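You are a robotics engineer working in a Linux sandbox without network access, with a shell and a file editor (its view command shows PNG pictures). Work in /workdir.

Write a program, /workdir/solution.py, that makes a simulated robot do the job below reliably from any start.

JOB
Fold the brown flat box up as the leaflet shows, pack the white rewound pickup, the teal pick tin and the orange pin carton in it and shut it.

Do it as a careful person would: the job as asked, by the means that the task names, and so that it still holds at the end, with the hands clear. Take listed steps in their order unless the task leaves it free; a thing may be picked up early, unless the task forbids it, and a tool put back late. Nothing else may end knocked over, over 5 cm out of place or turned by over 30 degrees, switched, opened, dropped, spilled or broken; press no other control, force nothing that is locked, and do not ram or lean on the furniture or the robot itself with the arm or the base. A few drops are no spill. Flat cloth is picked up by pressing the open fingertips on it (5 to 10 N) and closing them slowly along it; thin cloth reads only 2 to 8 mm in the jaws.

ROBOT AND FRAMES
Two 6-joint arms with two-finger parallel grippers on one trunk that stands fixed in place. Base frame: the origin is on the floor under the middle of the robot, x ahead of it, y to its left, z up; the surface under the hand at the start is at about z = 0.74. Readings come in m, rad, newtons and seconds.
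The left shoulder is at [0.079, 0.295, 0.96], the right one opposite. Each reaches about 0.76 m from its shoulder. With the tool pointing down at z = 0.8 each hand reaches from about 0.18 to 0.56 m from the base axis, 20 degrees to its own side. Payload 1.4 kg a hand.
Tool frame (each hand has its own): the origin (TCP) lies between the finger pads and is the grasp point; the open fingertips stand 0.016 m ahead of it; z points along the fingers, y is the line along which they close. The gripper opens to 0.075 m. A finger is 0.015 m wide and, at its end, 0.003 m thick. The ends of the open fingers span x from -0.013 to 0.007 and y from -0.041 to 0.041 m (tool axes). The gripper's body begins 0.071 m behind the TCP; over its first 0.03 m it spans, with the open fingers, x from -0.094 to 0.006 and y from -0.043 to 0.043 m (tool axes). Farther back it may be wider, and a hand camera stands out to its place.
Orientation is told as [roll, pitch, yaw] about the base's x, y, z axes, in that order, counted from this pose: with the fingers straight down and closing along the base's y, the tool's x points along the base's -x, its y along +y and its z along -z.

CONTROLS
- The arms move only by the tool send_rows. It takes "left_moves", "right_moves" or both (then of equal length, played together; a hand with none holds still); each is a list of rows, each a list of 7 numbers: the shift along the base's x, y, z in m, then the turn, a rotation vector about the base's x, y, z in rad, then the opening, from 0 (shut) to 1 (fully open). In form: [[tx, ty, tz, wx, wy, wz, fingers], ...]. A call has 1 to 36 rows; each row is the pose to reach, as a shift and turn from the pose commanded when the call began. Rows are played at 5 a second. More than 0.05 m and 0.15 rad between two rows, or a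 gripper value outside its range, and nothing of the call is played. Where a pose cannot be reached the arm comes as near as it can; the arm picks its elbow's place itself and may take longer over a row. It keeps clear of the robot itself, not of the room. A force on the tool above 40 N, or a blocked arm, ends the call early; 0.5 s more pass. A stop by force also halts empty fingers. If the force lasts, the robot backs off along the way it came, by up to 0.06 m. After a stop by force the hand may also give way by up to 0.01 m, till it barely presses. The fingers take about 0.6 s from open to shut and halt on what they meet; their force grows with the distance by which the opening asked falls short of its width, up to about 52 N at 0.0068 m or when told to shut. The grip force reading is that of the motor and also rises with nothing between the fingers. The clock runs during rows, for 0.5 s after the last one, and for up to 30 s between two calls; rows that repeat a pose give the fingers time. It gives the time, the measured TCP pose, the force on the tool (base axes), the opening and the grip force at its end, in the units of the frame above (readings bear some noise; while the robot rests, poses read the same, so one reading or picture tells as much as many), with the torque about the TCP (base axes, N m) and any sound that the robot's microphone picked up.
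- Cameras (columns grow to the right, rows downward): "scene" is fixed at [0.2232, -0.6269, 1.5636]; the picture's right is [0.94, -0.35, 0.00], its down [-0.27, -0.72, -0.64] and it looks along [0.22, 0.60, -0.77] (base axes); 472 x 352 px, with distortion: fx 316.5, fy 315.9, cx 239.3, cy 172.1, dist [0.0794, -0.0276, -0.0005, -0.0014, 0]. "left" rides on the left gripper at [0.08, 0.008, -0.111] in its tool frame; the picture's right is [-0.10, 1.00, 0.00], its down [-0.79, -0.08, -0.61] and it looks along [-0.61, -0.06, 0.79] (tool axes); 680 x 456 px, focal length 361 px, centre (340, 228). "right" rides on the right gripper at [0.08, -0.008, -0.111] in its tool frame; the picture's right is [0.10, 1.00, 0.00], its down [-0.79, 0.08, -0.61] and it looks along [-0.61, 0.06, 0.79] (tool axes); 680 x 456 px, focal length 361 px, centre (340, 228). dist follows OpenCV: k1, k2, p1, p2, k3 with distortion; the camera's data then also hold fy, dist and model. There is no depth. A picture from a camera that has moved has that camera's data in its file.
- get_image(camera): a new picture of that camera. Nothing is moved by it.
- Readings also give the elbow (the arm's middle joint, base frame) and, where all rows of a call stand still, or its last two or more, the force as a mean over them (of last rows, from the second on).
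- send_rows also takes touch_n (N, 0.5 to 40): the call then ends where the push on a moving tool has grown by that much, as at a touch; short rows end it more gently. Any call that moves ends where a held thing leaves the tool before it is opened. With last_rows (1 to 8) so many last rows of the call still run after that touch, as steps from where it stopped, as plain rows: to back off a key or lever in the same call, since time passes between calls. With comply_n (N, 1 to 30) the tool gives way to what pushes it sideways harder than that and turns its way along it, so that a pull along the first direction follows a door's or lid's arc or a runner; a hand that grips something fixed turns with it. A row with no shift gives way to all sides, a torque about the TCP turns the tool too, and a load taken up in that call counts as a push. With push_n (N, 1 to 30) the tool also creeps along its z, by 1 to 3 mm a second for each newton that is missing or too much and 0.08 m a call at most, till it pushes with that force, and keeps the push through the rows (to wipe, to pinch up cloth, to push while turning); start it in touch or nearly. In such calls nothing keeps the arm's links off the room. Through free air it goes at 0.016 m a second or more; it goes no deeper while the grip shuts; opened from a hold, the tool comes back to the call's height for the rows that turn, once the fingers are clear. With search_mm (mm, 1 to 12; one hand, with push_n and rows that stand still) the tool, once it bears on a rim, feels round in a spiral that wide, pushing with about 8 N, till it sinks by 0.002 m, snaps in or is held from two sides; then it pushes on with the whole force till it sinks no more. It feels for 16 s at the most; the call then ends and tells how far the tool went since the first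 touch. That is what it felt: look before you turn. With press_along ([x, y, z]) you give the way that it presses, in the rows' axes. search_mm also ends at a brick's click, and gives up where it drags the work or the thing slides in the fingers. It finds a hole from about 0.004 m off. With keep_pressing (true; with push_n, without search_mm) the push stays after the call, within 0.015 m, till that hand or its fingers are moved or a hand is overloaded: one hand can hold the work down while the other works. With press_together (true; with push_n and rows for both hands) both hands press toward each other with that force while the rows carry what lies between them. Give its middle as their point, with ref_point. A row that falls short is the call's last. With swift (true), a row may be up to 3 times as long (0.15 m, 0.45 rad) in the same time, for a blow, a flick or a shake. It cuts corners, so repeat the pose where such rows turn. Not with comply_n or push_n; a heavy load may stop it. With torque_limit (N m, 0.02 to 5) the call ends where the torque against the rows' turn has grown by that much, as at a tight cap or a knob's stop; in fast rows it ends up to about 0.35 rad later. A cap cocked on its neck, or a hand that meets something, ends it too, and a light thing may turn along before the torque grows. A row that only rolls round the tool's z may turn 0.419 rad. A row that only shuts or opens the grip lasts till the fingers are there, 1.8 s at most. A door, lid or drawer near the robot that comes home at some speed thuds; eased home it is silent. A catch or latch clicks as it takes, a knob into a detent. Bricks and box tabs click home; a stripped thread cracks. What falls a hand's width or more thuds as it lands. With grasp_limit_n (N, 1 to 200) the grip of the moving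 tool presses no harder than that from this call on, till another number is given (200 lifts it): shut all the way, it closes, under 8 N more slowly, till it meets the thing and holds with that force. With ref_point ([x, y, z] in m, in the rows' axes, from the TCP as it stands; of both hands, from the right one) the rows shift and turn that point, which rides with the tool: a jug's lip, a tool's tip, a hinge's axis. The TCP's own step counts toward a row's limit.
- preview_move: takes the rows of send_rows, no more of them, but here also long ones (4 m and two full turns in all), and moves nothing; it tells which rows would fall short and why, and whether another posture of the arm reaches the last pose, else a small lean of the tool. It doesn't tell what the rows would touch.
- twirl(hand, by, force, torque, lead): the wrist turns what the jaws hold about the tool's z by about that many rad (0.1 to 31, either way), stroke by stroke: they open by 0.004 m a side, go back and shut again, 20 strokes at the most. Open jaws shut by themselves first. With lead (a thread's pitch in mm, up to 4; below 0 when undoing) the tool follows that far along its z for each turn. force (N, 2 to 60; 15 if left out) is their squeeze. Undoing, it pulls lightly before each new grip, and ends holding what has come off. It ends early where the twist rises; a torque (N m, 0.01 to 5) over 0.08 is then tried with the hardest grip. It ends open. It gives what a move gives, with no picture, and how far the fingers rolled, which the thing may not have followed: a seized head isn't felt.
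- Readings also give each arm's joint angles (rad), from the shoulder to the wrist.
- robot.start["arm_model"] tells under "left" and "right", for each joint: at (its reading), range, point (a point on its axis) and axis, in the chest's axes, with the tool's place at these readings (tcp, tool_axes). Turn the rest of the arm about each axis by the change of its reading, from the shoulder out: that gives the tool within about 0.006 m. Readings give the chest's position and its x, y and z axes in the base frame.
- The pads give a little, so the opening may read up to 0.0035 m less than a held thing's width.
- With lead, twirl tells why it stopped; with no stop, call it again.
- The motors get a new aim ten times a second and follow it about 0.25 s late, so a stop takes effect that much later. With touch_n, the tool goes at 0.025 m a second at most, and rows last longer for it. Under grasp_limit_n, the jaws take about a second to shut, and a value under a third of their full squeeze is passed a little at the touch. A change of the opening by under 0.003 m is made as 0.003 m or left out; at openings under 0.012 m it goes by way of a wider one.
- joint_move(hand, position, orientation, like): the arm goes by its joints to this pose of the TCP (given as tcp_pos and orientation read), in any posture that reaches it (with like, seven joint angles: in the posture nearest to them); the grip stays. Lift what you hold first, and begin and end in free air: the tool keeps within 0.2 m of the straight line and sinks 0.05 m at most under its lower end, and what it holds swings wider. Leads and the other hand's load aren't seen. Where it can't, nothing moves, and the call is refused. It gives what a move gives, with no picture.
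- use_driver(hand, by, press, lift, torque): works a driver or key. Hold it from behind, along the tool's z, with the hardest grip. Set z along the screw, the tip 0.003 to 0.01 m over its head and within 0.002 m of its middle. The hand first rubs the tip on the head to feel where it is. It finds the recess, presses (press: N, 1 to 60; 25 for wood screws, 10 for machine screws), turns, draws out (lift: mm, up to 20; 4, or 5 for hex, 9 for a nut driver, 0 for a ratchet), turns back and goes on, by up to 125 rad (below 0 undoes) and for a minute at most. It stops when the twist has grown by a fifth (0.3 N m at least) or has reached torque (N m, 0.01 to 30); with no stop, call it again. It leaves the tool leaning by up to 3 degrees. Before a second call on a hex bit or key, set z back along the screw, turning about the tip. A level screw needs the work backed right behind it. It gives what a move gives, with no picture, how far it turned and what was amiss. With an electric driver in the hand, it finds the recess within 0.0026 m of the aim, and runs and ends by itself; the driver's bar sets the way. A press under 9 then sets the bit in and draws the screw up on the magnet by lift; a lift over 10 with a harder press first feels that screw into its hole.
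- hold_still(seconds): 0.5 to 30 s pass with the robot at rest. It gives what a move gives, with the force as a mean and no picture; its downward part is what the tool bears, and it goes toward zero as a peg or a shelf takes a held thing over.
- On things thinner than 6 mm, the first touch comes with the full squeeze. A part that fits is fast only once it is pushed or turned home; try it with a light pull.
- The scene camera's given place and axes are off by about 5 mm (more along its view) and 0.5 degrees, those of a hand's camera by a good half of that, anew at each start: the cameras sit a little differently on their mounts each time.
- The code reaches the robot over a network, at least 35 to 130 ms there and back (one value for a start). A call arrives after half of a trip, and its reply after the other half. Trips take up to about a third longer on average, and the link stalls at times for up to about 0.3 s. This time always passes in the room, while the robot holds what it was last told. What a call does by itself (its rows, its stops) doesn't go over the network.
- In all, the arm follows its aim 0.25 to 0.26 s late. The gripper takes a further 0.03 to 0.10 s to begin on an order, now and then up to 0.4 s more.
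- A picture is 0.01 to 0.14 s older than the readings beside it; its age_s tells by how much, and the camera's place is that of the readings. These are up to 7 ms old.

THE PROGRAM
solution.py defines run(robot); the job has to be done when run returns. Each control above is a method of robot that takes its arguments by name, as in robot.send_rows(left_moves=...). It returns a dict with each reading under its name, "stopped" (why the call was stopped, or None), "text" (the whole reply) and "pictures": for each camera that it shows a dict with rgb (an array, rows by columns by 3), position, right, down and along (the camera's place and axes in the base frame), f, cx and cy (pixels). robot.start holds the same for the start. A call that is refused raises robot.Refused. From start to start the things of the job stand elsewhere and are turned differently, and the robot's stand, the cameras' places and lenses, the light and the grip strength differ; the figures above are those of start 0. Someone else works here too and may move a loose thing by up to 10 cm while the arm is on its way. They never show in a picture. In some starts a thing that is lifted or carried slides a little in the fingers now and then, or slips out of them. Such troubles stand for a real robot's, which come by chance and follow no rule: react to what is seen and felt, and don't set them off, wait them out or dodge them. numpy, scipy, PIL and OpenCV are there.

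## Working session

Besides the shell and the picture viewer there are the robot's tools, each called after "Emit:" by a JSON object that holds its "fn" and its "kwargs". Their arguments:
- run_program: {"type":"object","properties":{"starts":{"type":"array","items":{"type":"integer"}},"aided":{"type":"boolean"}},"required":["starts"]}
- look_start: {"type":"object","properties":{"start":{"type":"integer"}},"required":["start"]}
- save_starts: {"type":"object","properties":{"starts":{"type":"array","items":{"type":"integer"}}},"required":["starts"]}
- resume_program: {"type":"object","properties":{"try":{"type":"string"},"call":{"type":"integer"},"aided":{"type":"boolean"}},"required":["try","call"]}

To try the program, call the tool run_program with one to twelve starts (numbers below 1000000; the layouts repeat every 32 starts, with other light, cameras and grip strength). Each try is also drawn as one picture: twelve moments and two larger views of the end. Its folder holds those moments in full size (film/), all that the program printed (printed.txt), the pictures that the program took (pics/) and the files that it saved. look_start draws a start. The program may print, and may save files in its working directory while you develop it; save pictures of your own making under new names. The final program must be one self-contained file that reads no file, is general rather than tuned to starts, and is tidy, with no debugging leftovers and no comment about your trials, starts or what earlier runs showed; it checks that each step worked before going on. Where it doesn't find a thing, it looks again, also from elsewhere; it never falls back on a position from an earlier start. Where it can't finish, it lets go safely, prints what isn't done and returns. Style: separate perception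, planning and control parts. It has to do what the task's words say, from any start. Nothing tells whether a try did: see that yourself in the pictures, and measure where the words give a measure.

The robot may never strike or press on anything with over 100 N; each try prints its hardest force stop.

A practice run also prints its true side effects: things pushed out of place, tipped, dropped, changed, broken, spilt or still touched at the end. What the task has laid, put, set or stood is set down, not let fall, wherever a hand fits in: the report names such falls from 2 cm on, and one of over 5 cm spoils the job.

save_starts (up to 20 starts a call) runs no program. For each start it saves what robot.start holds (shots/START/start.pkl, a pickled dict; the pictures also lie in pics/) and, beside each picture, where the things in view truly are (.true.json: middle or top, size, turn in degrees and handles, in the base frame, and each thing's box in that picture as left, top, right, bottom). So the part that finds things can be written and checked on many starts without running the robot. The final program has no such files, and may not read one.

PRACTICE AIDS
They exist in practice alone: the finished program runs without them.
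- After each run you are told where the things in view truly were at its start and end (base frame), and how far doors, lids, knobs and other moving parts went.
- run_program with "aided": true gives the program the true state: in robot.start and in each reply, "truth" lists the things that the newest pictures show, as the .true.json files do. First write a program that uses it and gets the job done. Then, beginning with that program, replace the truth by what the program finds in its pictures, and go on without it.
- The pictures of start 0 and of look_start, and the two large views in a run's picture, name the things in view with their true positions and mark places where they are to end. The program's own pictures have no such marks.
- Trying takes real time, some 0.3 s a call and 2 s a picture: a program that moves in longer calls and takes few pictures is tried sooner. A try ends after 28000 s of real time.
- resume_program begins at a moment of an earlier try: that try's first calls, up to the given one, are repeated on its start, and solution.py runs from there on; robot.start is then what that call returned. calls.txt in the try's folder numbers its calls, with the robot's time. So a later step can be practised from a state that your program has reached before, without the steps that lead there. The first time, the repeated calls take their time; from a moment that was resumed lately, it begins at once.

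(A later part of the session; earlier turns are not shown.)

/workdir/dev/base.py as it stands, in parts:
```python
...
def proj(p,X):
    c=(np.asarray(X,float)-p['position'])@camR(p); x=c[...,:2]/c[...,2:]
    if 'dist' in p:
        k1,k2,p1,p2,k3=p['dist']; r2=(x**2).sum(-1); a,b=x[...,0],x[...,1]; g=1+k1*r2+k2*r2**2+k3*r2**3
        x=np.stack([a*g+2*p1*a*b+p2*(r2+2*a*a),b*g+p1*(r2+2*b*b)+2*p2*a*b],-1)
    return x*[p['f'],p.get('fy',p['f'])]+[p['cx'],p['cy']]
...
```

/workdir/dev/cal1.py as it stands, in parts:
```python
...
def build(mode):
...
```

```bash
cd /workdir
cat > dev/p0_geo.py <<'E'
"""Folds a flat mailer box, packs three small things in it and shuts it."""
import cv2
import numpy as np
from scipy.ndimage import map_coordinates
from scipy.optimize import least_squares
from scipy.spatial.transform import Rotation

# ============================================================================
# Geometry: poses, the box, the hand and the arm
# ============================================================================

MM = 0.001
DEG = np.pi / 180
TABLE_Z = 0.74
CARD = 3 * MM
X, Y, Z = np.eye(3)
TOOL_DOWN = np.diag([-1.0, 1.0, -1.0])
HANDS = ("left", "right")


def turn(vector):
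    """The matrix of a rotation vector."""
    return cv2.Rodrigues(np.asarray(vector, float).reshape(3, 1))[0]


def turn_vector(matrix):
    return Rotation.from_matrix(matrix).as_rotvec()


def pose(position=(0, 0, 0), rotation=None):
    result = np.eye(4)
    result[:3, 3] = position
    if rotation is not None:
        result[:3, :3] = rotation
    return result


def inverse(frame):
    return pose(-frame[:3, :3].T @ frame[:3, 3], frame[:3, :3].T)


def apply(frame, points):
    return np.asarray(points, float) @ frame[:3, :3].T + frame[:3, 3]


def about(point, vector):
    """The motion that turns by a rotation vector about a point."""
    rotation = turn(vector)
    return pose(np.asarray(point) - rotation @ point, rotation)


def blend(first, second, share):
    swing = turn_vector(second[:3, :3] @ first[:3, :3].T)
    return pose(first[:3, 3] + share * (second[:3, 3] - first[:3, 3]), turn(share * swing) @ first[:3, :3])


def on_table(x, y, yaw):
    return pose((x, y, TABLE_Z), turn(yaw * Z))


def yaw_of(frame):
    return np.arctan2(frame[1, 0], frame[0, 0])


def wrap(angle, period=2 * np.pi):
    return (angle + period / 2) % period - period / 2


def unit(vector):
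    return vector / np.linalg.norm(vector, axis=-1, keepdims=True)


class Panel:
    """One stiff piece of the blank, in the flat blank's frame (mm).

    The frame lies on the table under the middle of the box's floor: x runs to
    the right along the long walls and y toward the lid.
    """

    def __init__(self, parent, hinge, axis, outline, creases):
        self.parent = parent
        self.hinge = np.array([*hinge, 1.5]) * MM
        self.axis = np.array(axis, float)
        self.outline = np.array(outline, float) * MM
        self.creases = creases


def make_panels():
    def both_halves(half):
        return half + [(-x, y) for x, y in half[::-1]]

    panels = {
        "floor": Panel(None, (0, 0), X, both_halves([(96.5, -56.6), (96.5, 56.6)]), (0, 1, 2, 3)),
        "front": Panel("floor", (0, -56.6), -X, both_halves([(98, -99.7), (98, -56.6)]), (1, 3)),
        "top": Panel("front", (0, -99.7), -X, both_halves([(94, -106.5), (94.3, -99.7)]), (1, 3)),
        "inner": Panel("top", (0, -106.5), -X, both_halves(
            [(36, -147.7), (38, -150.7), (69, -150.7), (71, -147.7), (91, -147.7), (94, -106.5)]), (5,)),
        "back": Panel("floor", (0, 56.6), X, both_halves([(96.5, 56.6), (96.5, 99.8)]), (1, 3)),
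        "lid": Panel("back", (0, 99.8), X, both_halves([(92, 99.8), (92, 202.6)]), (0, 1, 2, 3)),
        "flap": Panel("lid", (0, 202.6), X, both_halves([(88, 202.6), (76, 238.2)]), (3,)),
    }
    for name, s in (("right", 1), ("left", -1)):
        def sided(outline, s=s):
            return [(s * x, y) for x, y in outline]

        panels[name + " side"] = Panel("floor", (s * 96.5, 0), -s * Y, sided(
            [(96.5, -53), (139.9, -53), (139.9, 53), (96.5, 53)]), (0, 2, 3))
        panels[name + " front ear"] = Panel(name + " side", (0, -53), -X, sided(
            [(100, -53), (100, -109.1), (128.1, -109.1), (138, -89.4), (138, -53)]), (4,))
        panels[name + " back ear"] = Panel(name + " side", (0, 53), X, sided(
            [(99.6, 53), (99.6, 104.1), (128.1, 104.1), (138, 84.1), (138, 53)]), (4,))
        panels[name + " wing"] = Panel("lid", (s * 92, 0), -s * Y, sided(
            [(92, 107.9), (100.5, 109.6), (109.7, 116.1), (119.1, 129.2), (127.5, 145.4), (127.5, 183.1),
             (92, 196.8)]), (6,))
    return panels


PANELS = make_panels()
SLOTS = [np.array([(s * 35, -52.5), (s * 72, -52.5), (s * 72, -47.1), (s * 35, -47.1)]) * MM for s in (1, -1)]


def panel_frames(angles):
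    """For each panel, the motion from its place in the flat blank to its folded place."""
    frames = {}
    for name, panel in PANELS.items():
        fold = about(panel.hinge, panel.axis * angles.get(name, 0.0))
        frames[name] = frames[panel.parent] @ fold if panel.parent else fold
    return frames


class Chain:
    """Forward and inverse kinematics of one arm, as its motors reckon them."""

    JOINTS = [0, 1, 3, 4, 5, 6]

    def __init__(self, start, hand):
        model = start["arm_model"][hand]
        chest = np.array(start["chest position"])
        self.home = np.array(model["at"])[self.JOINTS]
        self.limits = np.array(model["range"])[self.JOINTS]
        self.points = np.array(model["point"])[self.JOINTS] + chest
        self.axes = unit(np.array(model["axis"])[self.JOINTS])
        self.tool = pose(np.array(model["tcp"]) + chest,
                         Rotation.from_matrix(np.array(model["tool_axes"]).T).as_matrix())

    def links(self, joints):
        """The tool's pose and a point and the direction of each joint's axis."""
        frame, points, axes = np.eye(4), [], []
        for point, axis, change in zip(self.points, self.axes, joints - self.home):
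            points.append(apply(frame, point))
            axes.append(frame[:3, :3] @ axis)
            frame = frame @ about(point, axis * change)
        return frame @ self.tool, np.array(points), np.array(axes)

    def forward(self, joints):
        return self.links(joints)[0]

    def solve(self, goal, joints):
        """The joint angles nearest to the goal, and by how much they miss it."""
        for _ in range(30):
            tool, points, axes = self.links(joints)
            error = np.r_[goal[:3, 3] - tool[:3, 3], 0.2 * turn_vector(goal[:3, :3] @ tool[:3, :3].T)]
            if np.abs(error).max() < 2e-5:
                break
            jacobian = np.vstack([np.cross(axes, tool[:3, 3] - points).T, 0.2 * axes.T])
            step = np.linalg.solve(jacobian.T @ jacobian + 1e-5 * np.eye(6), jacobian.T @ error)
            joints = np.clip(joints + step * min(1.0, 0.4 / np.abs(step).max()), *self.limits.T)
        return joints, np.linalg.norm(error)

    def margin(self, joints):
        return np.minimum(joints - self.limits[:, 0], self.limits[:, 1] - joints).min()


E
cat > dev/col.py <<'E'
from p0_geo import *
import pickle,json,base
np.set_printoptions(precision=2,suppress=True,linewidth=200)
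for i in range(0,32,2):
    d=pickle.load(open(f'/workdir/shots/{i}/start.pkl','rb')); th={t['name']:t for c in ('scene','left','right') for t in json.load(open(f'/workdir/shots/{i}/pics/000_{c}.true.json'))['things']}
    b=th['brown flat box']; B=on_table(*b['centre'][:2],b['yaw']*DEG); s=f'{i:2d}'
    for c in ('scene','left'):
        p=d['pictures'][c]
        for pts in ([(x,y,.003) for x in np.linspace(-.08,.08,9) for y in np.linspace(-.1,.18,9)],[(s_*x,y,0) for s_ in (1,-1) for x in (.17,.19) for y in np.linspace(-.08,.15,15)]):
            u=base.proj(p,apply(B,pts)).round().astype(int); ok=(u[:,0]>=0)&(u[:,1]>=0)&(u[:,0]<p['rgb'].shape[1])&(u[:,1]<p['rgb'].shape[0])
            v=p['rgb'][u[ok,1],u[ok,0]].astype(float); v=v[v.sum(1)>200]
            if len(v): m=np.median(v,0); l=np.log(m); s+=f' | {m.mean():4.0f} rb {l[0]-l[2]:5.2f} g {l[1]-(l[0]+l[2])/2:5.2f}'
            else: s+=' |'+' '*22
    print(s)
E
cd dev; python3 col.py
```

```text
 0 |  139 rb  0.65 g  0.09 |  112 rb  0.15 g  0.02 |  134 rb  0.60 g  0.08 |  103 rb  0.12 g  0.01
 2 |  120 rb  0.56 g  0.08 |   91 rb  0.04 g  0.01 |  127 rb  0.48 g  0.09 |  102 rb -0.04 g  0.03
 4 |  137 rb  0.69 g  0.05 |  108 rb  0.20 g -0.03 |  145 rb  0.56 g  0.07 |  113 rb  0.05 g -0.01
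 6 |  102 rb  0.60 g  0.08 |   80 rb  0.11 g  0.01 |  127 rb  0.60 g  0.11 |  106 rb  0.08 g  0.03
 8 |  126 rb  0.48 g  0.11 |  114 rb -0.03 g  0.02 |  131 rb  0.55 g  0.10 |  111 rb  0.01 g  0.02
10 |  170 rb  0.51 g  0.07 |  137 rb  0.04 g  0.02 |  190 rb  0.44 g  0.08 |  157 rb  0.00 g  0.04
12 |  130 rb  0.52 g  0.09 |  106 rb  0.01 g  0.01 |  123 rb  0.47 g  0.13 |  100 rb -0.08 g  0.04
14 |  183 rb  0.39 g  0.10 |  154 rb -0.05 g  0.04 |  184 rb  0.41 g  0.05 |  153 rb -0.03 g  0.01
16 |  131 rb  0.49 g  0.08 |  104 rb -0.02 g  0.02 |  189 rb  0.39 g  0.08 |  150 rb -0.07 g  0.02
18 |  157 rb  0.61 g  0.07 |  121 rb  0.12 g -0.01 |  167 rb  0.43 g  0.04 |  133 rb -0.05 g -0.03
20 |  117 rb  0.66 g  0.07 |   86 rb  0.15 g  0.01 |  147 rb  0.62 g  0.10 |  116 rb  0.10 g  0.02
22 |  146 rb  0.46 g  0.08 |  116 rb -0.03 g  0.00 |  192 rb  0.50 g  0.06 |  150 rb  0.04 g  0.00
24 |  161 rb  0.51 g  0.06 |  141 rb  0.04 g -0.01 |  169 rb  0.45 g  0.07 |  140 rb -0.03 g  0.01
26 |  173 rb  0.47 g  0.08 |  142 rb -0.02 g  0.01 |  128 rb  0.49 g  0.08 |  112 rb -0.01 g  0.01
28 |  121 rb  0.45 g  0.07 |  104 rb -0.03 g  0.00 |  125 rb  0.53 g  0.09 |  104 rb  0.00 g  0.01
30 |  146 rb  0.48 g  0.07 |  115 rb -0.03 g  0.00 |  138 rb  0.55 g  0.04 |  112 rb  0.05 g -0.02
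```

```bash
cd /workdir; cat > dev/p1_vis.py <<'E'
from p0_geo import *  # DEV
# ============================================================================
# Perception
# ============================================================================


class Shot:
    """A picture with its camera's pose in the base frame."""

    def __init__(self, picture, hand=None, joints=None):
        self.hand, self.joints = hand, joints
        axes = np.array([picture["right"], picture["down"], picture["along"]], float).T
        self.told = pose(picture["position"], Rotation.from_matrix(axes).as_matrix())
        self.camera = self.told
        self.focal = np.array([picture["f"], picture.get("fy", picture["f"])])
        self.centre = np.array([picture["cx"], picture["cy"]]) - 0.5
        self.distortion = picture.get("dist")
        self.rgb = cv2.GaussianBlur(np.asarray(picture["rgb"], np.float32), (0, 0), 0.7)
        self.light = self.rgb.mean(-1)
        logs = np.log(self.rgb + 4)
        self.warmth = logs[..., 0] - logs[..., 2]
        self.green = logs[..., 1] - (logs[..., 0] + logs[..., 2]) / 2

    def pixels(self, points):
        """Pixels of points given in the camera's frame."""
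        flat = points[..., :2] / np.maximum(points[..., 2:], 0.01)
        if self.distortion is not None:
            k1, k2, p1, p2, k3 = self.distortion
            a, b = np.clip(flat[..., 0], -1.1, 1.1), np.clip(flat[..., 1], -1.1, 1.1)
            r2 = a * a + b * b
            gain = 1 + k1 * r2 + k2 * r2 ** 2 + k3 * r2 ** 3
            flat = np.stack([a * gain + 2 * p1 * a * b + p2 * (r2 + 2 * a * a),
                             b * gain + p1 * (r2 + 2 * b * b) + 2 * p2 * a * b], -1)
        return flat * self.focal + self.centre

    def project(self, points):
        return self.pixels(apply(inverse(self.camera), points))

    def inside(self, pixels, border=1):
        height, width = self.light.shape
        return ((pixels[..., 0] >= border) & (pixels[..., 0] <= width - 1 - border)
                & (pixels[..., 1] >= border) & (pixels[..., 1] <= height - 1 - border))

    def card_evidence(self):
        """+1 where the picture shows card, -1 where it shows something else, 0 where the robot may hide it."""
        card = (self.warmth > 0.3) & (self.warmth < 0.95) & (self.green > 0.0) & (self.green < 0.25)
        return np.where(self.light < 55, 0.0, np.where(card, 1.0, -1.0)).astype(np.float32)


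def sample(image, pixels):
    return map_coordinates(image, [pixels[..., 1], pixels[..., 0]], order=1, cval=0.0)


def blank_template(cell, size):
    """The flat blank as +1 with a rim of -1, seen from above."""
    mask = np.zeros((size, size), np.uint8)
    for panel in PANELS.values():
        cv2.fillPoly(mask, [np.round((panel.outline / cell + size // 2) * 16).astype(np.int32)], 1, shift=4)
    width = 2 * int(round(0.016 / cell)) + 1
    kernel = cv2.getStructuringElement(cv2.MORPH_ELLIPSE, (width, width))
    rim = cv2.dilate(mask, kernel) - mask
    core = cv2.erode(mask, kernel)
    return mask - 0.6 * core.astype(np.float32) - rim


def search_blank(shots, centre, reach, yaws, cell=0.004):
    """The flat blank's pose by a template search on the table's plane, and the share of it that agrees."""
    size = 2 * int(0.28 / cell) + 1
    steps = np.arange(-int(reach / cell) - size // 2, int(reach / cell) + size // 2 + 1) * cell
    xs, ys = np.meshgrid(centre[0] + steps, centre[1] + steps)
    ground = np.stack([xs, ys, np.full_like(xs, TABLE_Z + CARD)], -1)
    evidence = sum(sample(shot.card_evidence(), shot.project(ground)) for shot in shots)
    evidence = np.clip(evidence, -1, 1).astype(np.float32)
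    template = blank_template(cell, size).astype(np.float32)
    best = (-np.inf, None)
    for yaw in yaws:
        warp = cv2.getRotationMatrix2D((size // 2, size // 2), -yaw / DEG, 1.0)
        scores = cv2.matchTemplate(evidence, cv2.warpAffine(template, warp, (size, size)), cv2.TM_CCORR)
        row, column = np.unravel_index(scores.argmax(), scores.shape)
        if scores[row, column] > best[0]:
            place = row + size // 2, column + size // 2
            best = (scores[row, column], on_table(xs[place], ys[place], yaw))
    return best[1], best[0] / np.abs(template).sum()


def rim_points(step=4 * MM):
    """Points along every panel's rim: the panel, the point and the outward direction."""
    names, points, normals = [], [], []
    loops = [(name, panel.outline, 1) for name, panel in PANELS.items()] + [("floor", slot, -1) for slot in SLOTS]
    for name, loop, way in loops:
        ends = np.roll(loop, -1, 0)
        way *= np.sign(np.sum(loop[:, 0] * ends[:, 1] - loop[:, 1] * ends[:, 0]))
        for a, b in zip(loop, ends):
            length = np.linalg.norm(b - a)
            count = int((length - 4 * MM) / step)
            along = (b - a) / length
            for distance in 2 * MM + (np.arange(count) + 0.5) / max(count, 1) * (length - 4 * MM):
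                names.append(name)
                points.append([*(a + distance * along), CARD / 2])
                normals.append([way * along[1], -way * along[0], 0])
    return np.array(names), np.array(points), np.array(normals)


RIM_NAMES, RIM_POINTS, RIM_NORMALS = rim_points()


def fold_points(frames, names, points):
    result = np.empty_like(points)
    for name in set(names):
        chosen = names == name
        result[chosen] = apply(frames[name], points[chosen])
    return result


def draw_box(shot, view, frames):
    """The box's silhouette, where view is the box's pose in the camera's frame."""
    mask = np.zeros(shot.light.shape, np.uint8)

    def corners(name, loop, height):
        points = apply(view @ frames[name], np.c_[loop, np.full(len(loop), height)])
        return np.round(np.clip(shot.pixels(points), -4000, 4000) * 16).astype(np.int32)

    for name, panel in PANELS.items():
        low, high = corners(name, panel.outline, 0.0), corners(name, panel.outline, CARD)
        for face in (low, high):
            cv2.fillPoly(mask, [face], 1, shift=4)
        for i in range(len(low)):
            cv2.fillConvexPoly(mask, np.array([low[i - 1], low[i], high[i], high[i - 1]]), 1, shift=4)
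        if name == "floor":
            for slot in SLOTS:
                cv2.fillPoly(mask, [corners(name, slot, CARD)], 0, shift=4)
    return mask


class Matches:
    """Where a picture shows the card's border near the silhouette of the box as believed."""

    def __init__(self, shot, view, angles, span, skip=()):
        frames = panel_frames(angles)

        def pixels(points):
            return shot.pixels(apply(view, fold_points(frames, RIM_NAMES, points)))

        middle = pixels(RIM_POINTS)
        along = unit(pixels(RIM_POINTS + 1e-4 * np.cross(Z, RIM_NORMALS)) - middle + 1e-9)
        normal = np.c_[along[:, 1], -along[:, 0]]
        normal *= np.sign(np.sum(normal * (pixels(RIM_POINTS + 1e-4 * RIM_NORMALS) - middle), 1))[:, None]
        face = np.sign(np.sum(normal * (pixels(RIM_POINTS + 1e-4 * Z) - middle), 1))
        points = RIM_POINTS + face[:, None] * Z * CARD / 2
        here = pixels(points)
        steps = np.arange(-span - 3, span + 3.01, 0.5)
        lines = here[:, None] + normal[:, None] * steps[:, None]
        depth = apply(view, fold_points(frames, RIM_NAMES, points))[:, 2]
        free = sample(draw_box(shot, view, frames).astype(np.float32), here + 2.5 * normal) < 0.1
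        usable = free & shot.inside(lines).all(1) & (depth > 0.04) & ~np.isin(RIM_NAMES, skip)

        warmth, light = sample(shot.warmth, lines), sample(shot.light, lines)
        drop = warmth[:, :-6] - warmth[:, 6:]
        lit = np.minimum(light[:, :-6], light[:, 6:]) > 42
        weight = np.exp(-0.5 * (steps[3:-3] / (1.2 * span)) ** 2)
        index = np.clip((drop * lit * weight).argmax(1), 1, drop.shape[1] - 2)
        rows = np.arange(len(index))
        found = usable & lit[rows, index] & (drop[rows, index] > 0.15) & (warmth[rows, index] < 1.1)
        tint = sample(shot.rgb[..., 0] - shot.rgb[..., 2], lines)
        window = np.clip(index[:, None] + 3 + np.arange(-4, 5), 0, len(steps) - 1)
        fall = np.maximum(-np.diff(np.take_along_axis(tint, window, 1), axis=1), 0) ** 2 + 1e-9
        offset = steps[index + 3] + (fall @ (np.arange(-3.5, 4) * 0.5)) / fall.sum(1)

        self.shot = shot
        self.expected = RIM_NAMES[usable & (light[:, len(steps) // 2] > 42)]
        self.names, self.points, self.normal = RIM_NAMES[found], points[found], normal[found]
        self.target = (here + normal * offset[:, None])[found]

    def errors(self, view, angles):
        points = fold_points(panel_frames(angles), self.names, self.points)
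        return np.sum((self.shot.pixels(apply(view, points)) - self.target) * self.normal, 1)


def nudged(frame, change):
    """A frame turned and shifted in its own axes."""
    return frame @ pose(change[3:6], turn(change[:3]))


class BoxFit:
    """The box's pose and fold angles, fitted to its silhouette in one picture.

    spread holds the uncertainty of the turn and the shift in the box's axes; loose maps the folds that
    may have moved to their uncertainty.
    """

    def __init__(self, shot, box, angles, spread, loose=None, spans=(14, 9, 6, 4, 3), skip=()):
        loose = loose or {}
        scale = np.r_[spread, list(loose.values())]
        view = inverse(shot.camera) @ box

        def state(x):
            change = x * scale
            bent = {name: angles.get(name, 0.0) + step for name, step in zip(loose, change[6:])}
            return nudged(view, change), {**angles, **bent}

        x = np.zeros(len(scale))
        for span in spans:
            matches = Matches(shot, *state(x), span, skip)
            soft = span / 6

            def residuals(x):
                errors = matches.errors(*state(x)) / soft
                return np.r_[np.sign(errors) * np.sqrt(np.log1p(errors ** 2)) * 0.7, x]

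            solution = least_squares(residuals, x, max_nfev=15)
            x = solution.x
        self.shot = shot
        self.view, self.angles = state(x)
        self.box = shot.camera @ self.view
        self.information = (solution.jac.T @ solution.jac / np.outer(scale, scale))[:6, :6]
        self.agreeing = matches.names[np.abs(matches.errors(self.view, self.angles)) < 1.2]
        self.expected = matches.expected
        self.count = len(self.agreeing)
        self.share = self.count / max(len(self.expected), 1)


E
cat > dev/p2_ctl.py <<'E'
from p1_vis import *  # DEV
# ============================================================================
# Control
# ============================================================================

OPENING = 75 * MM
TIP = np.array([1.5, 0, 16]) * MM


class GiveUp(Exception):
    """The job can't go on."""


class Arm:
    """One arm: what it was told, what it reads, and how its true pose differs from that."""

    WRIST_SAG = 0.012

    def __init__(self, start, hand):
        self.hand = hand
        self.chain = Chain(start, hand)
        self.offsets = np.zeros(6)
        self.mount = np.zeros(6)
        self.grip = min(1.0, start[hand + "_width"] / OPENING)
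        self.update(start)
        self.told = self.read

    def update(self, reply):
        orientation = Rotation.from_euler("xyz", reply[self.hand + "_orientation"]).as_matrix()
        self.read = pose(reply[self.hand + "_tcp_pos"], orientation @ TOOL_DOWN)
        self.joints = self.chain.solve(self.read, np.array(reply[self.hand + "_joint angles"])[Chain.JOINTS])[0]
        self.width = reply[self.hand + "_width"]
        self.force = np.array(reply[self.hand + "_force"])

    def bend(self, joints, offsets=None):
        """By how much the true joint angles exceed the read ones."""
        tool, points, axes = self.chain.links(joints)
        weight = apply(tool, [-0.04, 0, -0.13])
        sag = np.zeros(6)
        sag[3] = self.WRIST_SAG * axes[3] @ np.cross(weight - points[3], -12 * Z)
        return (self.offsets if offsets is None else offsets) + sag

    def true_tool(self, joints, offsets=None):
        return self.chain.forward(joints + self.bend(joints, offsets))

    def true_camera(self, shot, offsets=None, mount=None):
        on_tool = inverse(self.chain.forward(shot.joints)) @ shot.told
        return nudged(self.true_tool(shot.joints, offsets) @ on_tool, self.mount if mount is None else mount)

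    @property
    def tool(self):
        """Where the tool truly is."""
        return self.true_tool(self.joints)

    @property
    def aim(self):
        """Where the tool would truly be if it stood at the pose that it was told."""
        return self.true_tool(self.chain.solve(self.told, self.joints)[0])

    def order_for(self, goal, joints):
        """The pose to tell for a true pose, its joint angles, and by how much the arm falls short of it."""
        bend = self.bend(joints)
        true, miss = self.chain.solve(goal, joints + bend)
        joints = true - self.bend(true - bend)
        return self.chain.forward(joints), joints, miss + max(0.0, -self.chain.margin(joints)) * 0.2


class Rig:
    """The two arms and the cameras."""

    def __init__(self, robot):
        self.robot = robot
        self.arms = {hand: Arm(robot.start, hand) for hand in HANDS}
        self.reply = robot.start
        self.heard = []

    def take(self, reply):
        self.reply = reply
        for arm in self.arms.values():
            arm.update(reply)
        self.heard += [line for line in reply["text"].splitlines() if "sound" in line or "click" in line]

    def shot_of(self, camera, picture):
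        if camera not in self.arms:
            return Shot(picture)
        shot = Shot(picture, camera, self.arms[camera].joints)
        shot.camera = self.arms[camera].true_camera(shot)
        return shot

    def look(self, camera):
        return self.shot_of(camera, self.robot.get_image(camera=camera)["pictures"][camera])

    def wait(self, seconds=0.5):
        self.take(self.robot.hold_still(seconds=seconds))

    def move(self, step=0.03, swing=0.12, rest=0, limits=None, **paths):
        """Takes the hands through lists of (true pose, opening), in step with each other.

        None for a pose or an opening keeps it. Gives why the move was stopped, or None.
        """
        now = {hand: (self.arms[hand].aim, self.arms[hand].grip) for hand in paths}
        rows = {hand: [] for hand in paths}
        for index in range(max(map(len, paths.values()))):
            goals, count = {}, 1
            for hand, path in paths.items():
                goal, width = path[index] if index < len(path) else (None, None)
                start, grip = now[hand]
                goal = start if goal is None else goal
                goals[hand] = (goal, grip if width is None else float(np.clip(width / OPENING, 0, 1)))
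                count = max(count, np.linalg.norm(goal[:3, 3] - start[:3, 3]) / step,
                            np.linalg.norm(turn_vector(goal[:3, :3] @ start[:3, :3].T)) / swing,
                            abs(goals[hand][1] - grip) / 0.35)
            count = int(np.ceil(count - 1e-3))
            for hand in paths:
                (start, grip), (goal, end_grip) = now[hand], goals[hand]
                rows[hand] += [(blend(start, goal, k / count), grip + (end_grip - grip) * k / count)
                               for k in range(1, count + 1)]
            now = goals
        orders = {hand: self.orders(hand, rows[hand] + rows[hand][-1:] * rest) for hand in paths}
        for first in range(0, len(next(iter(orders.values()))), 36):
            stopped = self.send({hand: order[first:first + 36] for hand, order in orders.items()}, limits or {})
            if stopped:
                return stopped
        return None

    def orders(self, hand, rows):
        arm, joints, result = self.arms[hand], self.arms[hand].joints, []
        for goal, grip in rows:
            order, joints, miss = arm.order_for(goal, joints)
            if miss > 0.004:
                raise GiveUp(f"the {hand} arm can't reach {np.round(goal[:3, 3], 3)}")
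            result.append((order, grip))
        return result

    def send(self, orders, limits):
        moves = {}
        for hand, order in orders.items():
            told = self.arms[hand].told
            moves[hand + "_moves"] = [[*map(float, goal[:3, 3] - told[:3, 3]),
                                       *map(float, turn_vector(goal[:3, :3] @ told[:3, :3].T)), float(grip)]
                                      for goal, grip in order]
        reply = self.robot.send_rows(**moves, **limits)
        self.take(reply)
        for hand, order in orders.items():
            arm = self.arms[hand]
            arm.told, arm.grip = order[-1]
            if reply["stopped"]:
                arm.told = arm.read
        return reply["stopped"]


def hand_pose(tip, yaw=0.0, lean=(0.0, 0.0), finger=0.0):
    """The tool's pose with a fingertip at a point.

    The hand is turned by yaw, and then its top leans over by the vector lean (rad) about that fingertip.
    finger is the tip's place along the closing line.
    """
    rotation = turn(np.cross(Z, [*lean, 0.0])) @ turn(yaw * Z) @ TOOL_DOWN
    return pose(np.asarray(tip) - rotation @ (TIP + finger * Y), rotation)


def calibrate(rig, fits):
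    """Fits both arms' joint offsets and camera mounts to views of the blank, and gives the blank's pose."""
    guess = fits[0].box
    start = np.array([*guess[:2, 3], yaw_of(guess)])
    prior = np.r_[[0.015, 0.015, 0.03, 0.06, 0.06, 0.06], [0.005] * 3, [0.0025] * 3]
    slack = np.diag(np.r_[[0.003] * 3, [0.0007] * 3] ** 2)
    weights = [np.linalg.cholesky(np.linalg.inv(np.linalg.inv(fit.information) + slack)).T for fit in fits]

    def split(x):
        return {hand: x[12 * i:12 * i + 12] * prior for i, hand in enumerate(HANDS)}, on_table(*(start + 0.02 * x[24:]))

    def residuals(x):
        errors, box = split(x)
        result = [x[:24]]
        for fit, weight in zip(fits, weights):
            error = errors[fit.shot.hand]
            seen = rig.arms[fit.shot.hand].true_camera(fit.shot, error[:6], error[6:]) @ fit.view
            gap = inverse(box) @ seen
            result.append(weight @ np.r_[turn_vector(gap[:3, :3]), gap[:3, 3]])
        return np.concatenate(result)

    solution = least_squares(residuals, np.zeros(27), loss="soft_l1", f_scale=2.0, max_nfev=20)
    errors, box = split(solution.x)
    for hand, error in errors.items():
        rig.arms[hand].offsets, rig.arms[hand].mount = error[:6], error[6:]
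    return box, np.abs(solution.fun[24:]).reshape(-1, 6).max(1)


E
cat > dev/t_find.py <<'E'
from p2_ctl import *
import pickle,json,time
np.set_printoptions(precision=2,suppress=True,linewidth=200)
class R: pass
for i in range(32):
    d=pickle.load(open(f'/workdir/shots/{i}/start.pkl','rb')); th={t['name']:t for c in ('scene','left','right') for t in json.load(open(f'/workdir/shots/{i}/pics/000_{c}.true.json'))['things']}
    b=th['brown flat box']; B=on_table(*b['centre'][:2],b['yaw']*DEG); r=R(); r.start=d; rig=Rig(r); t=time.time()
    sh={c:rig.shot_of(c,d['pictures'][c]) for c in ('scene','left','right')}
    E,sc=search_blank(sh.values(),(.4,.03),.26,np.arange(0,360,5)*DEG,cell=.006)
    s=f"{i:2d} {sc:.2f} {(E[:2,3]-B[:2,3])*1000} {wrap(yaw_of(E)-yaw_of(B))/DEG:5.1f} {time.time()-t:.1f}s"
    for c in sh:
        E2,sc=search_blank([sh[c]],E[:2,3],.05,yaw_of(E)+np.arange(-12,13,2)*DEG)
        f=BoxFit(sh[c],E2,{},np.r_[[.06]*3,[.02]*3] if c!='scene' else np.r_[.01,.01,.1,.02,.02,.005],spans=(20,14,9,6,4,3) if c!='scene' else (6,4,3,2))
        s+=f" | {sc:.2f} n{f.count:3d} {f.share:.2f} {(f.box[:3,3]-B[:3,3])*1000} {wrap(yaw_of(f.box)-yaw_of(B))/DEG:4.1f}"
    print(s,f'{time.time()-t:.1f}')
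E
cd dev; python3 t_find.py
```

```text
 0 0.73 [7. 5.]   1.0 1.1s | 0.84 n233 0.87 [ 8.51 -6.42  7.55]  0.0 | 0.68 n258 0.96 [-7.35  6.67 -3.48]  3.0 | 0.05 n  7 1.00 [  5.74 -23.38   4.25] 11.8 2.8
 1 0.74 [ 4. -2.]   1.0 0.8s | 0.67 n219 0.81 [-4.99 -4.15 -1.92] -0.4 | 0.54 n177 0.86 [7.6  0.48 4.11]  2.3 | 0.11 n 51 1.00 [-31.51 -17.26  -8.68]  2.7 2.3
 2 0.80 [ -3. -14.]  -2.0 0.7s | 0.77 n231 0.91 [  4.72 -15.02   4.32]  0.1 | 0.79 n270 0.96 [ -4.61 -11.01   5.77] -0.2 | 0.62 n224 0.86 [2.01 9.23 1.74]  2.6 2.3
 3 0.81 [-9.  7.]   1.0 0.7s | 0.83 n236 0.88 [-3.77 -1.29 -7.17] -0.7 | 0.63 n259 0.87 [-7.24  3.47 -9.21] -1.6 | 0.60 n190 1.00 [ 3.47  4.02 -1.33] -1.2 2.6
 4 0.83 [1. 0.]  -2.0 0.6s | 0.76 n237 0.91 [-1.87  0.38 -1.52] -0.1 | 0.62 n184 0.99 [-0.83  1.43  0.96] -1.6 | 0.13 n 57 0.98 [-18.45 -16.51 -14.75]  2.5 2.5
 5 0.68 [-2. -4.]   1.0 0.7s | 0.66 n216 0.74 [ 7.14 -6.54 -2.34] -0.2 | 0.55 n180 0.86 [-3.37  5.72 -0.42]  0.2 | 0.49 n137 0.96 [-0.07 -1.96 -8.  ]  3.0 2.6
 6 0.72 [-11.   5.]  -2.0 0.7s | 0.82 n221 0.86 [-19.39 -16.39   0.81] -0.9 | 0.68 n212 0.93 [2.59 1.81 2.23] -1.9 | 0.49 n152 0.94 [13.41  9.04 13.64] -2.3 2.5
 7 0.83 [6. 5.]   0.0 0.6s | 0.80 n235 0.87 [7.74 0.97 0.89]  0.5 | 0.72 n230 0.82 [11.28  1.94 -1.18]  1.8 | 0.69 n238 0.78 [-3.31 -3.12  0.7 ]  1.0 2.3
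 8 0.54 [-10.  12.]   3.0 0.6s | 0.55 n159 0.70 [ 4.45 -1.62 -7.41]  0.1 | 0.48 n110 0.93 [  3.5  -11.86   6.7 ]  2.5 | 0.49 n130 0.94 [-5.23 28.16 13.01]  0.6 2.5
 9 0.75 [-7.  8.]  -4.0 0.6s | 0.70 n203 0.81 [ -0.24   2.16 -10.83] -0.1 | 0.71 n243 0.83 [-6.53  3.63 -2.82] -4.0 | 0.19 n 72 0.99 [ 24.45 -14.25   1.54] -1.5 1.9
10 0.77 [  1. -18.]  -2.0 0.6s | 0.91 n285 0.92 [  1.96 -17.62  -0.45]  0.1 | 0.82 n246 0.81 [ -0.3  -27.69   1.6 ] -2.1 | 0.10 n 40 0.95 [-13.01 -53.65  -6.65]  1.1 1.9
11 0.47 [  4. -12.]   3.0 0.6s | 0.61 n259 0.95 [-1.17  1.41 -4.74]  0.1 | 0.62 n268 0.99 [ -1.17 -10.58   4.83]  3.4 | -0.10 n257 0.94 [10.19  2.69 -2.03]  1.0 1.8
12 0.77 [-5. -4.]  -5.0 0.8s | 0.82 n261 0.93 [ 5.9   2.57 -2.91]  0.5 | 0.60 n195 0.98 [-2.38 -4.43  1.32] -2.1 | 0.51 n201 1.00 [ -4.51 -12.93  -9.95]  1.9 3.0
13 0.79 [ 1. -2.]  -1.0 0.6s | 0.79 n223 0.81 [  4.82 -10.22  -3.37]  0.0 | 0.71 n241 1.00 [-4.82  6.21 -0.43]  1.4 | 0.10 n 46 1.00 [ 4.43  2.94 -2.  ]  0.0 1.8
14 0.67 [13. 10.]   2.0 0.6s | 0.60 n174 0.69 [21.9  -1.66  1.87] -0.1 | 0.17 n 67 0.84 [13.57 26.77 -5.11]  3.2 | 0.70 n179 0.78 [0.1  9.82 8.21]  1.2 1.9
15 0.70 [-8.  8.]   1.0 0.6s | 0.80 n253 0.93 [ 2.21 -0.57 -9.47]  0.6 | 0.60 n231 0.98 [-17.09   5.98  -2.85] -0.4 | 0.16 n 43 0.37 [-65.5  -34.59  18.49] -6.6 2.2
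16 0.72 [ 86. -22.] -178.0 0.6s | 0.71 n100 0.35 [ 89.9  -20.71  -8.52] -176.6 | 0.14 n 40 0.61 [66.85 10.7   1.94] 176.6 | 0.38 n 55 0.33 [70.63 -3.3   1.29] -177.3 3.2
17 0.77 [5. 7.]   0.0 0.6s | 0.88 n255 0.92 [ 9.32  4.95 -1.76] -0.6 | 0.50 n235 0.99 [-13.35  26.47 -16.57] -1.4 | 0.69 n243 0.90 [12.14  5.06 10.39] -2.6 2.1
18 0.88 [ 5. -1.]  -0.0 0.6s | 0.87 n242 0.86 [ 8.03  4.8  -4.13] -0.1 | 0.71 n219 0.92 [-0.68  2.34  6.15]  2.3 | 0.74 n264 0.99 [ 0.03  1.36 -1.29]  1.3 1.9
19 0.78 [-10. -11.]   1.0 0.6s | 0.87 n259 0.99 [-8.17 -5.5  -4.04]  0.1 | 0.66 n261 0.91 [ 14.85 -15.28  11.85] -4.6 | 0.68 n270 0.99 [-14.96   0.25  -4.52]  2.7 2.1
20 0.59 [ 7. 11.]  -2.0 0.6s | 0.67 n167 0.59 [8.53 7.05 0.12]  0.3 | 0.51 n137 0.85 [  5.99 -11.2    6.54]  1.0 | 0.06 n  0 0.00 [51. -1.  0.] 10.0 1.7
21 0.71 [-2. -5.]   4.0 0.6s | 0.68 n194 0.67 [-7.86  3.58  3.34]  0.1 | 0.75 n235 0.77 [ 6.28 -1.2   3.1 ]  4.4 | 0.17 n 62 0.98 [-1.89 -7.48  3.14] -0.2 1.9
22 0.80 [ -5. -10.]   3.0 0.6s | 0.81 n220 0.83 [-4.42 -4.84  2.54]  0.1 | 0.68 n213 0.71 [  1.27 -14.69   4.69] -1.7 | 0.53 n199 0.89 [ 3.24 -5.81 -9.03]  1.6 2.2
23 0.78 [6. 2.]   2.0 0.6s | 0.73 n234 0.84 [10.59  1.92 -0.81]  0.4 | 0.76 n261 0.96 [  7.15 -12.94   6.07]  2.9 | 0.70 n234 0.97 [-10.77  10.18  -0.3 ]  2.7 1.8
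24 0.57 [-3.  5.]  -5.0 0.6s | 0.50 n138 0.48 [ 7.97 11.81 -5.92]  0.5 | 0.54 n146 0.91 [-4.07  0.78 -0.1 ] -1.7 | 0.48 n162 0.99 [ 3.72 -2.56 -6.89]  0.5 2.2
25 0.76 [-8. -0.]   1.0 0.6s | 0.79 n244 0.82 [-1.69 -1.75 -1.92] -0.0 | 0.75 n273 0.89 [-1.04  2.61 -2.48]  1.2 | 0.56 n201 0.89 [ 9.62 23.65 14.47]  3.3 2.0
26 0.77 [-6. -1.]   0.0 0.6s | 0.85 n251 0.89 [-2.5  -2.6  -0.42] -0.5 | 0.58 n227 0.98 [-11.61  -2.08  -8.87] -2.7 | 0.55 n250 0.97 [-7.19  0.59 -7.61]  0.2 2.1
27 0.78 [4. 5.]   4.0 0.6s | 0.80 n241 0.89 [-0.35  7.82 -1.53]  0.8 | 0.67 n257 0.97 [ 6.53  8.65 -0.05]  3.7 | 0.61 n210 0.93 [ 8.1  10.54 18.76] -0.8 1.9
28 0.62 [-4. -1.]  -1.0 0.6s | 0.45 n171 0.64 [-0.89  5.71 -7.21]  0.2 | 0.58 n203 0.99 [-4.49 -2.57 -1.52]  1.4 | 0.43 n 98 1.00 [10.49 27.01 22.46] -2.1 2.5
29 0.80 [5. 5.]   0.0 0.7s | 0.92 n290 0.93 [2.41 5.22 2.24] -0.4 | 0.80 n263 0.85 [  0.66 -11.95   2.37] -0.1 | 0.47 n134 0.71 [22.94 12.02 22.41] -4.0 2.2
30 0.82 [ 6. -1.]   1.0 0.6s | 0.85 n237 0.82 [2.97 4.9  0.64]  0.6 | 0.63 n179 0.93 [ 2.17 -7.75  3.42] -4.1 | 0.62 n210 0.99 [ 8.53 -0.19  3.51]  0.7 2.3
31 0.66 [-9. 20.]   5.0 0.6s | 0.58 n169 0.91 [-6.86 26.37  0.67]  0.2 | 0.59 n251 0.85 [ 3.15 20.05 -3.4 ]  2.7 | 0.06 n  0 0.00 [-29.   8.   0.]  1.0 1.8
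```

```bash
cd /workdir; cat > dev/h.py <<'E'
"""experiment harness"""
from p2_ctl import *
import pickle,os,time
np.set_printoptions(precision=1,suppress=True,linewidth=220)
SIGN={'left':1,'right':-1}
class Log:
    def __init__(s,robot): s.r=robot; s.start=robot.start; s.Refused=robot.Refused; s.log=[('start',{},robot.start)]; s.n=0; s.truth={}; s.eat(robot.start)
    def eat(s,o):
        s.fresh={t['name'].replace('brown flat box','').strip():t for t in o.get('truth') or []}; s.truth.update(s.fresh)
    def __getattr__(s,n):
        def f(**k):
            o=getattr(s.r,n)(**k); s.log.append((n,k,o)); s.n+=1; s.eat(o); return o
        return f
    def save(s): pickle.dump(s.log,open('log.pkl','wb'))
SHORT={'left side':'LS','right side':'RS','left front ear':'lfe','right front ear':'rfe','left back ear':'lbe','right back ear':'rbe','front wall':'FW','wall top':'top','inner wall':'IW','back wall':'BW','lid':'lid','lid flap':'flap','left lid wing':'lw','right lid wing':'rw'}
def ck(rig,name,**extra):
    pickle.dump(dict(n=rig.robot.n,arms=rig.arms,extra=extra),open(f'ck_{name}.pkl','wb')); print(f'CK {name} call {rig.robot.n}')
def restore(robot,run,name):
    d=pickle.load(open(f'/workdir/runs/{run}/ck_{name}.pkl','rb')); rig=Rig.__new__(Rig); rig.robot=robot; rig.arms=d['arms']; rig.heard=[]; rig.reply=robot.start; robot.n=d['n']; return rig,d['extra']
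def rep(rig,B,tag='',hands=HANDS):
    f=rig.robot.fresh; s=f'[{rig.robot.n}] {tag}: '+' '.join(f"{v}={f[k]['now']:.0f}" for k,v in SHORT.items() if k in f and abs(f[k]['now'])>.5)
    if '' in f: b=f['']; s+=f" box{(np.array(b['centre'])*1000).round().astype(int).tolist()} {b['yaw']:.0f} t{b['tilt']}"
    for h in hands:
        a=rig.arms[h]; s+=f" |{h[0]} tip{(apply(inverse(B)@a.tool,TIP)*1000).round(1).tolist()} F{(a.force@B[:3,:3]).round().astype(int).tolist()} w{a.width*1000:.0f}"
    if rig.reply['stopped']: s+=' STOP '+rig.reply['stopped']
    if rig.heard: s+=' '+str(rig.heard); rig.heard=[]
    print(s)
def park(h): return hand_pose((.27,SIGN[h]*.33,.96),-SIGN[h]*.3)
def views(h,c):
    s=SIGN[h]
    return [hand_pose((c[0]-.03,c[1]+s*.10,.89),-s*.9,(0,s*.15)),hand_pose((c[0]-.07,c[1]+s*.03,.92),0),hand_pose((c[0]-.06,c[1]+s*.03,.87),-s*.3,(-.35,0)),hand_pose((c[0]-.04,c[1]-s*.04,.87),s*.7,(0,s*.3))]
def setup(robot):
    rig=Rig(robot); sh=[rig.shot_of(c,robot.start['pictures'][c]) for c in ('scene','left','right')]
    E,_=search_blank(sh,(.4,.03),.26,np.arange(0,360,5)*DEG,cell=.006)
    rig.move(left=[(park('left'),0)],right=[(park('right'),0)],step=.045); fits=[]
    for h in HANDS:
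        for v in views(h,E[:2,3]):
            try: rig.move(**{h:[(v,0)]},step=.04,rest=1)
            except GiveUp as e: print(e); continue
            s=rig.look(h); E2,sc=search_blank([s],E[:2,3],.05,yaw_of(E)+np.arange(-12,13,2)*DEG)
            f=BoxFit(s,E2,{},np.r_[[.06]*3,[.02]*3],spans=(20,14,9,6,4,3)); fits.append(f)
        rig.move(**{h:[(park(h),0)]},step=.04)
    B,err=calibrate(rig,fits)
    print('fits',[(f.count,round(f.share,2)) for f in fits],err,B[:2,3]*1000,yaw_of(B)/DEG)
    for h in HANDS: print(rig.arms[h].offsets/DEG,rig.arms[h].mount*1000)
    return rig,B
def hp(B,tip,yaw=0,lean=(0,0),finger=0):
    """box frame, mm & degrees; yaw 0 = slanted edge toward lid"""
    return B@hand_pose(np.array(tip)*MM,(yaw+90)*DEG,np.array(lean)*DEG,finger*MM)
def main(go):
    def run(robot):
        robot=Log(robot)
        try: go(robot)
        except GiveUp as e: print('GIVEUP',e)
        finally: robot.save()
    return run
E
cat > solution.py <<'E'
import sys; sys.path.insert(0,'/workdir/dev')
from h import *
@main
def run(robot):
    rig,B=setup(robot); ck(rig,'cal',B=B)
    # right hand presses the floor
    rig.move(right=[(hp(B,(30,0,80),0,(20,0)),0),(hp(B,(30,0,15),0,(20,0)),0)],left=[(hp(B,(-155,0,80),0,(-35,0),37.5),.075),(hp(B,(-155,0,15),0,(-35,0),37.5),.075)])
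    rig.look('left')
    for z in (6,3,0,-3,-6,-10):
        rig.move(right=[(hp(B,(30,0,z+3),0,(20,0)),0)],left=[(hp(B,(-155,0,max(z,-3)),0,(-35,0),37.5),.075)],rest=1); rep(rig,B,f'z{z}')
    print(rig.reply['text'])
    ck(rig,'down',B=B)
    for x in (-145,-140,-135,-130,-125,-120):
        rig.move(left=[(hp(B,(x,0,-3),0,(-35,0),37.5),.075)],step=.003); rep(rig,B,f'x{x}')
        if x in (-140,-120): rig.look('left')
    for x,z in ((-120,3),(-120,10),(-118,20),(-112,30)):
        rig.move(left=[(hp(B,(x,0,z),0,(-35,0),37.5),.075)],step=.003); rep(rig,B,f'x{x} z{z}')
    rig.look('left')
E
```

```text
(no output)
```

Emit:
{"fn": "run_program", "kwargs": {"starts": [23], "aided": true}}

```text
start 23: the program ran to its end; ended at 62 s after 40 calls; force stops 0; side effects: flat box is still touched; picture: runs/007_start23/film.png
truly, at the start (base frame, m): brown flat box middle [0.388, -0.02, 0.741], turned -92.0 degrees; white rewound pickup middle [0.276, 0.185, 0.749], turned 19.0 degrees; brown flat box inside top [0.39, -0.02, 0.743], turned -92.0 degrees; teal pick tin middle [0.32, -0.238, 0.748], turned 25.0 degrees; orange pin carton middle [0.537, -0.254, 0.748], turned -43.0 degrees; brown flat box left front ear middle [0.311, 0.1, 0.741], turned to -0.0 degrees (shut 90.0, open 0.0); brown flat box inner wall middle [0.261, -0.016, 0.741], turned to -0.0 degrees (shut 90.0, open 0.0); brown flat box wall top middle [0.285, -0.017, 0.741], turned to -0.0 degrees (shut 90.0, open 0.0); brown flat box front wall middle [0.31, -0.018, 0.741], turned to -0.0 degrees (shut 90.0, open 0.0); brown flat box left side middle [0.392, 0.098, 0.741], turned to 0.0 degrees (shut 90.0, open 0.0); brown flat box right front ear middle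 [0.304, -0.136, 0.741], turned to -0.0 degrees (shut 90.0, open 0.0); brown flat box right side middle [0.384, -0.138, 0.741], turned to 0.0 degrees (shut 90.0, open 0.0); brown flat box left back ear middle [0.469, 0.095, 0.741], turned to 0.0 degrees (shut 90.0, open 0.0); brown flat box back wall middle [0.466, -0.023, 0.741], turned to -0.0 degrees (shut 90.0, open 0.0); brown flat box right back ear middle [0.462, -0.14, 0.741], turned to 0.0 degrees (shut 90.0, open 0.0); small valve middle [0.358, -0.379, 0.778], turned -90.0 degrees
truly, at the end (base frame, m): brown flat box middle [0.388, -0.02, 0.741], turned -92.0 degrees; white rewound pickup middle [0.276, 0.185, 0.749], turned 19.0 degrees; brown flat box inside top [0.39, -0.02, 0.743], turned -92.0 degrees; teal pick tin middle [0.32, -0.238, 0.748], turned 25.0 degrees; orange pin carton middle [0.537, -0.254, 0.748], turned -43.0 degrees; brown flat box left side middle [0.392, 0.098, 0.741], turned to 0.0 degrees (shut 90.0, open 0.0); brown flat box right side middle [0.384, -0.138, 0.741], turned to 0.0 degrees (shut 90.0, open 0.0); brown flat box back wall middle [0.466, -0.022, 0.741], turned to 0.0 degrees (shut 90.0, open 0.0); brown flat box front wall middle [0.31, -0.018, 0.741], turned to 0.0 degrees (shut 90.0, open 0.0); brown flat box left back ear middle [0.469, 0.095, 0.742], turned to 0.1 degrees (shut 90.0, open 0.0); brown flat box left front ear middle [0.311, 0.1, 0.742], turned to 0.0 degrees (shut 90.0, open 0.0); brown flat box right back ear middle [0.462, -0.14, 0.741], turned to 0.0 degrees (shut 90.0, open 0.0); brown flat box right front ear middle [0.304, -0.136, 0.742], turned to 0.0 degrees (shut 90.0, open 0.0); brown flat box lid middle [0.539, -0.025, 0.742],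 turned to -0.0 degrees (shut 90.0, open 0.0); brown flat box left lid wing middle [0.545, 0.083, 0.742], turned to -0.0 degrees (shut 90.0, open 0.0); brown flat box right lid wing middle [0.538, -0.132, 0.742], turned to 0.0 degrees (shut 90.0, open 0.0)
truly, parts that move: brown flat box left front ear turns from 90 (shut) to 0 (open) degrees: -0 at the start, -0 to -0 on the way, 0 at the end; brown flat box inner wall turns from 90 (shut) to 0 (open) degrees: -0 at the start, -0 to -0 on the way, -0 at the end; brown flat box wall top turns from 90 (shut) to 0 (open) degrees: -0 at the start, -0 to -0 on the way, -0 at the end; brown flat box front wall turns from 90 (shut) to 0 (open) degrees: -0 at the start, -0 to -0 on the way, 0 at the end; brown flat box left side turns from 90 (shut) to 0 (open) degrees: 0 at the start, 0 to 1.8 on the way, 0 at the end; brown flat box right front ear turns from 90 (shut) to 0 (open) degrees: -0 at the start, -0 to -0 on the way, 0 at the end; brown flat box right side turns from 90 (shut) to 0 (open) degrees: 0 at the start, 0 to 0 on the way, 0 at the end; brown flat box left back ear turns from 90 (shut) to 0 (open) degrees: 0 at the start, 0 to 0.1 on the way, 0.1 at the end
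tip[30.2, 1.5, 3.4] F[0, 1, 1] w0
[25] z-3:  box[388, -20, 741] -92 t0 |l tip[-124.7, -0.4, 20.4] F[0, -2, 4] w75 |r tip[29.9, 0.6, 2.3] F[1, 1, 6] w0
[26] z-6:  box[388, -20, 741] -92 t0 |l tip[-124.7, -0.4, 20.4] F[-1, -2, 4] w75 |r tip[29.4, -0.1, 1.9] F[2, 0, 8] w0
[27] z-10:  box[388, -20, 741] -92 t0 |l tip[-124.7, -0.3, 20.4] F[-1, -1, 3] w75 |r tip[29.3, -0.8, 1.0] F[4, 1, 14] w0
time: 50.4
left_tcp_pos: [0.3938, 0.1088, 0.7791]
left_orientation: [-0.632, -0.021, 0.013]
left_force: [-0.6, 0.8, 3.4]
left_wrist_torque: [0.12, 0.03, -0.01]
left_width: 0.0747
left_gripper_force: 0.1
left_joint angles: [0.243, 0.696, 0.0, 1.885, 0.358, 0.967, 0.311]
left_elbow: [0.2441, 0.2538, 1.1621]
right_tcp_pos: [0.389, -0.0555, 0.7586]
right_orientation: [0.398, 0.007, 0.016]
right_force: [1.2, -3.8, 14.5]
right_wrist_torque: [-0.12, -0.06, 0.0]
right_width: 0.0
right_gripper_force: 44.2
right_joint angles: [0.449, 0.798, 0.0, 1.698, 0.476, 1.208, 0.464]
right_elbow: [0.2481, -0.209, 1.1439]
left joints allow a turn about the tool's z of: [2.443, -1.745]
right joints allow a turn about the tool's z of: [1.571, -2.618]
chest position: [-0.0001, -0.0, 0.96]
chest axes: [[1.0, 0.0, 0.0002], [0.0, 1.0, 0.0001], [-0.0002, -0.0001, 1.0]]
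CK down call 27
[28] x-145:  box[388, -20, 741] -92 t0 |l tip[-122.1, -0.7, 19.1] F[-7, -4, 10] w75 |r tip[29.3, -0.8, 1.0] F[4, 1, 15] w0
[29] x-140:  box[388, -20, 741] -92 t0 |l tip[-121.0, -1.1, 18.4] F[-11, 0, 12] w75 |r tip[29.3, -0.8, 1.0] F[4, 1, 14] w0
[31] x-135:  box[388, -20, 741] -92 t0 |l tip[-119.9, -1.4, 17.6] F[-12, 4, 14] w75 |r tip[29.3, -0.8, 1.0] F[4, 1, 15] w0
[32] x-130:  box[388, -20, 741] -92 t0 |l tip[-118.9, -1.7, 16.4] F[-15, 3, 18] w75 |r tip[29.3, -0.8, 1.0] F[5, 1, 14] w0
[33] x-125:  box[388, -20, 741] -92 t0 |l tip[-118.0, -1.6, 15.4] F[-17, 0, 21] w75 |r tip[29.3, -0.7, 1.0] F[4, 1, 15] w0
[34] x-120:  box[388, -20, 741] -92 t0 |l tip[-117.1, -1.6, 14.5] F[-19, 0, 24] w75 |r tip[29.3, -0.7, 1.0] F[4, 2, 15] w0
[36] x-120 z3:  box[388, -20, 741] -92 t0 |l tip[-104.0, -1.6, 19.6] F[-6, 0, 7] w75 |r tip[29.2, -0.9, 1.1] F[6, 1, 15] w0
[37] x-120 z10: LS=2 box[388, -20, 741] -92 t0 |l tip[-103.8, -1.2, 22.7] F[-6, 4, -1] w75 |r tip[29.2, -0.9, 1.1] F[5, 0, 14] w0
[38] x-118 z20:  box[388, -20, 741] -92 t0 |l tip[-90.7, -2.4, 38.5] F[0, 1, -1] w75 |r tip[29.1, -0.9, 1.1] F[5, 2, 14] w0
[39] x-112 z30:  box[388, -20, 741] -92 t0 |l tip[-83.3, 0.8, 49.4] F[-1, 1, -2] w75 |r tip[29.1, -0.9, 1.1] F[5, 1, 15] w0
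```

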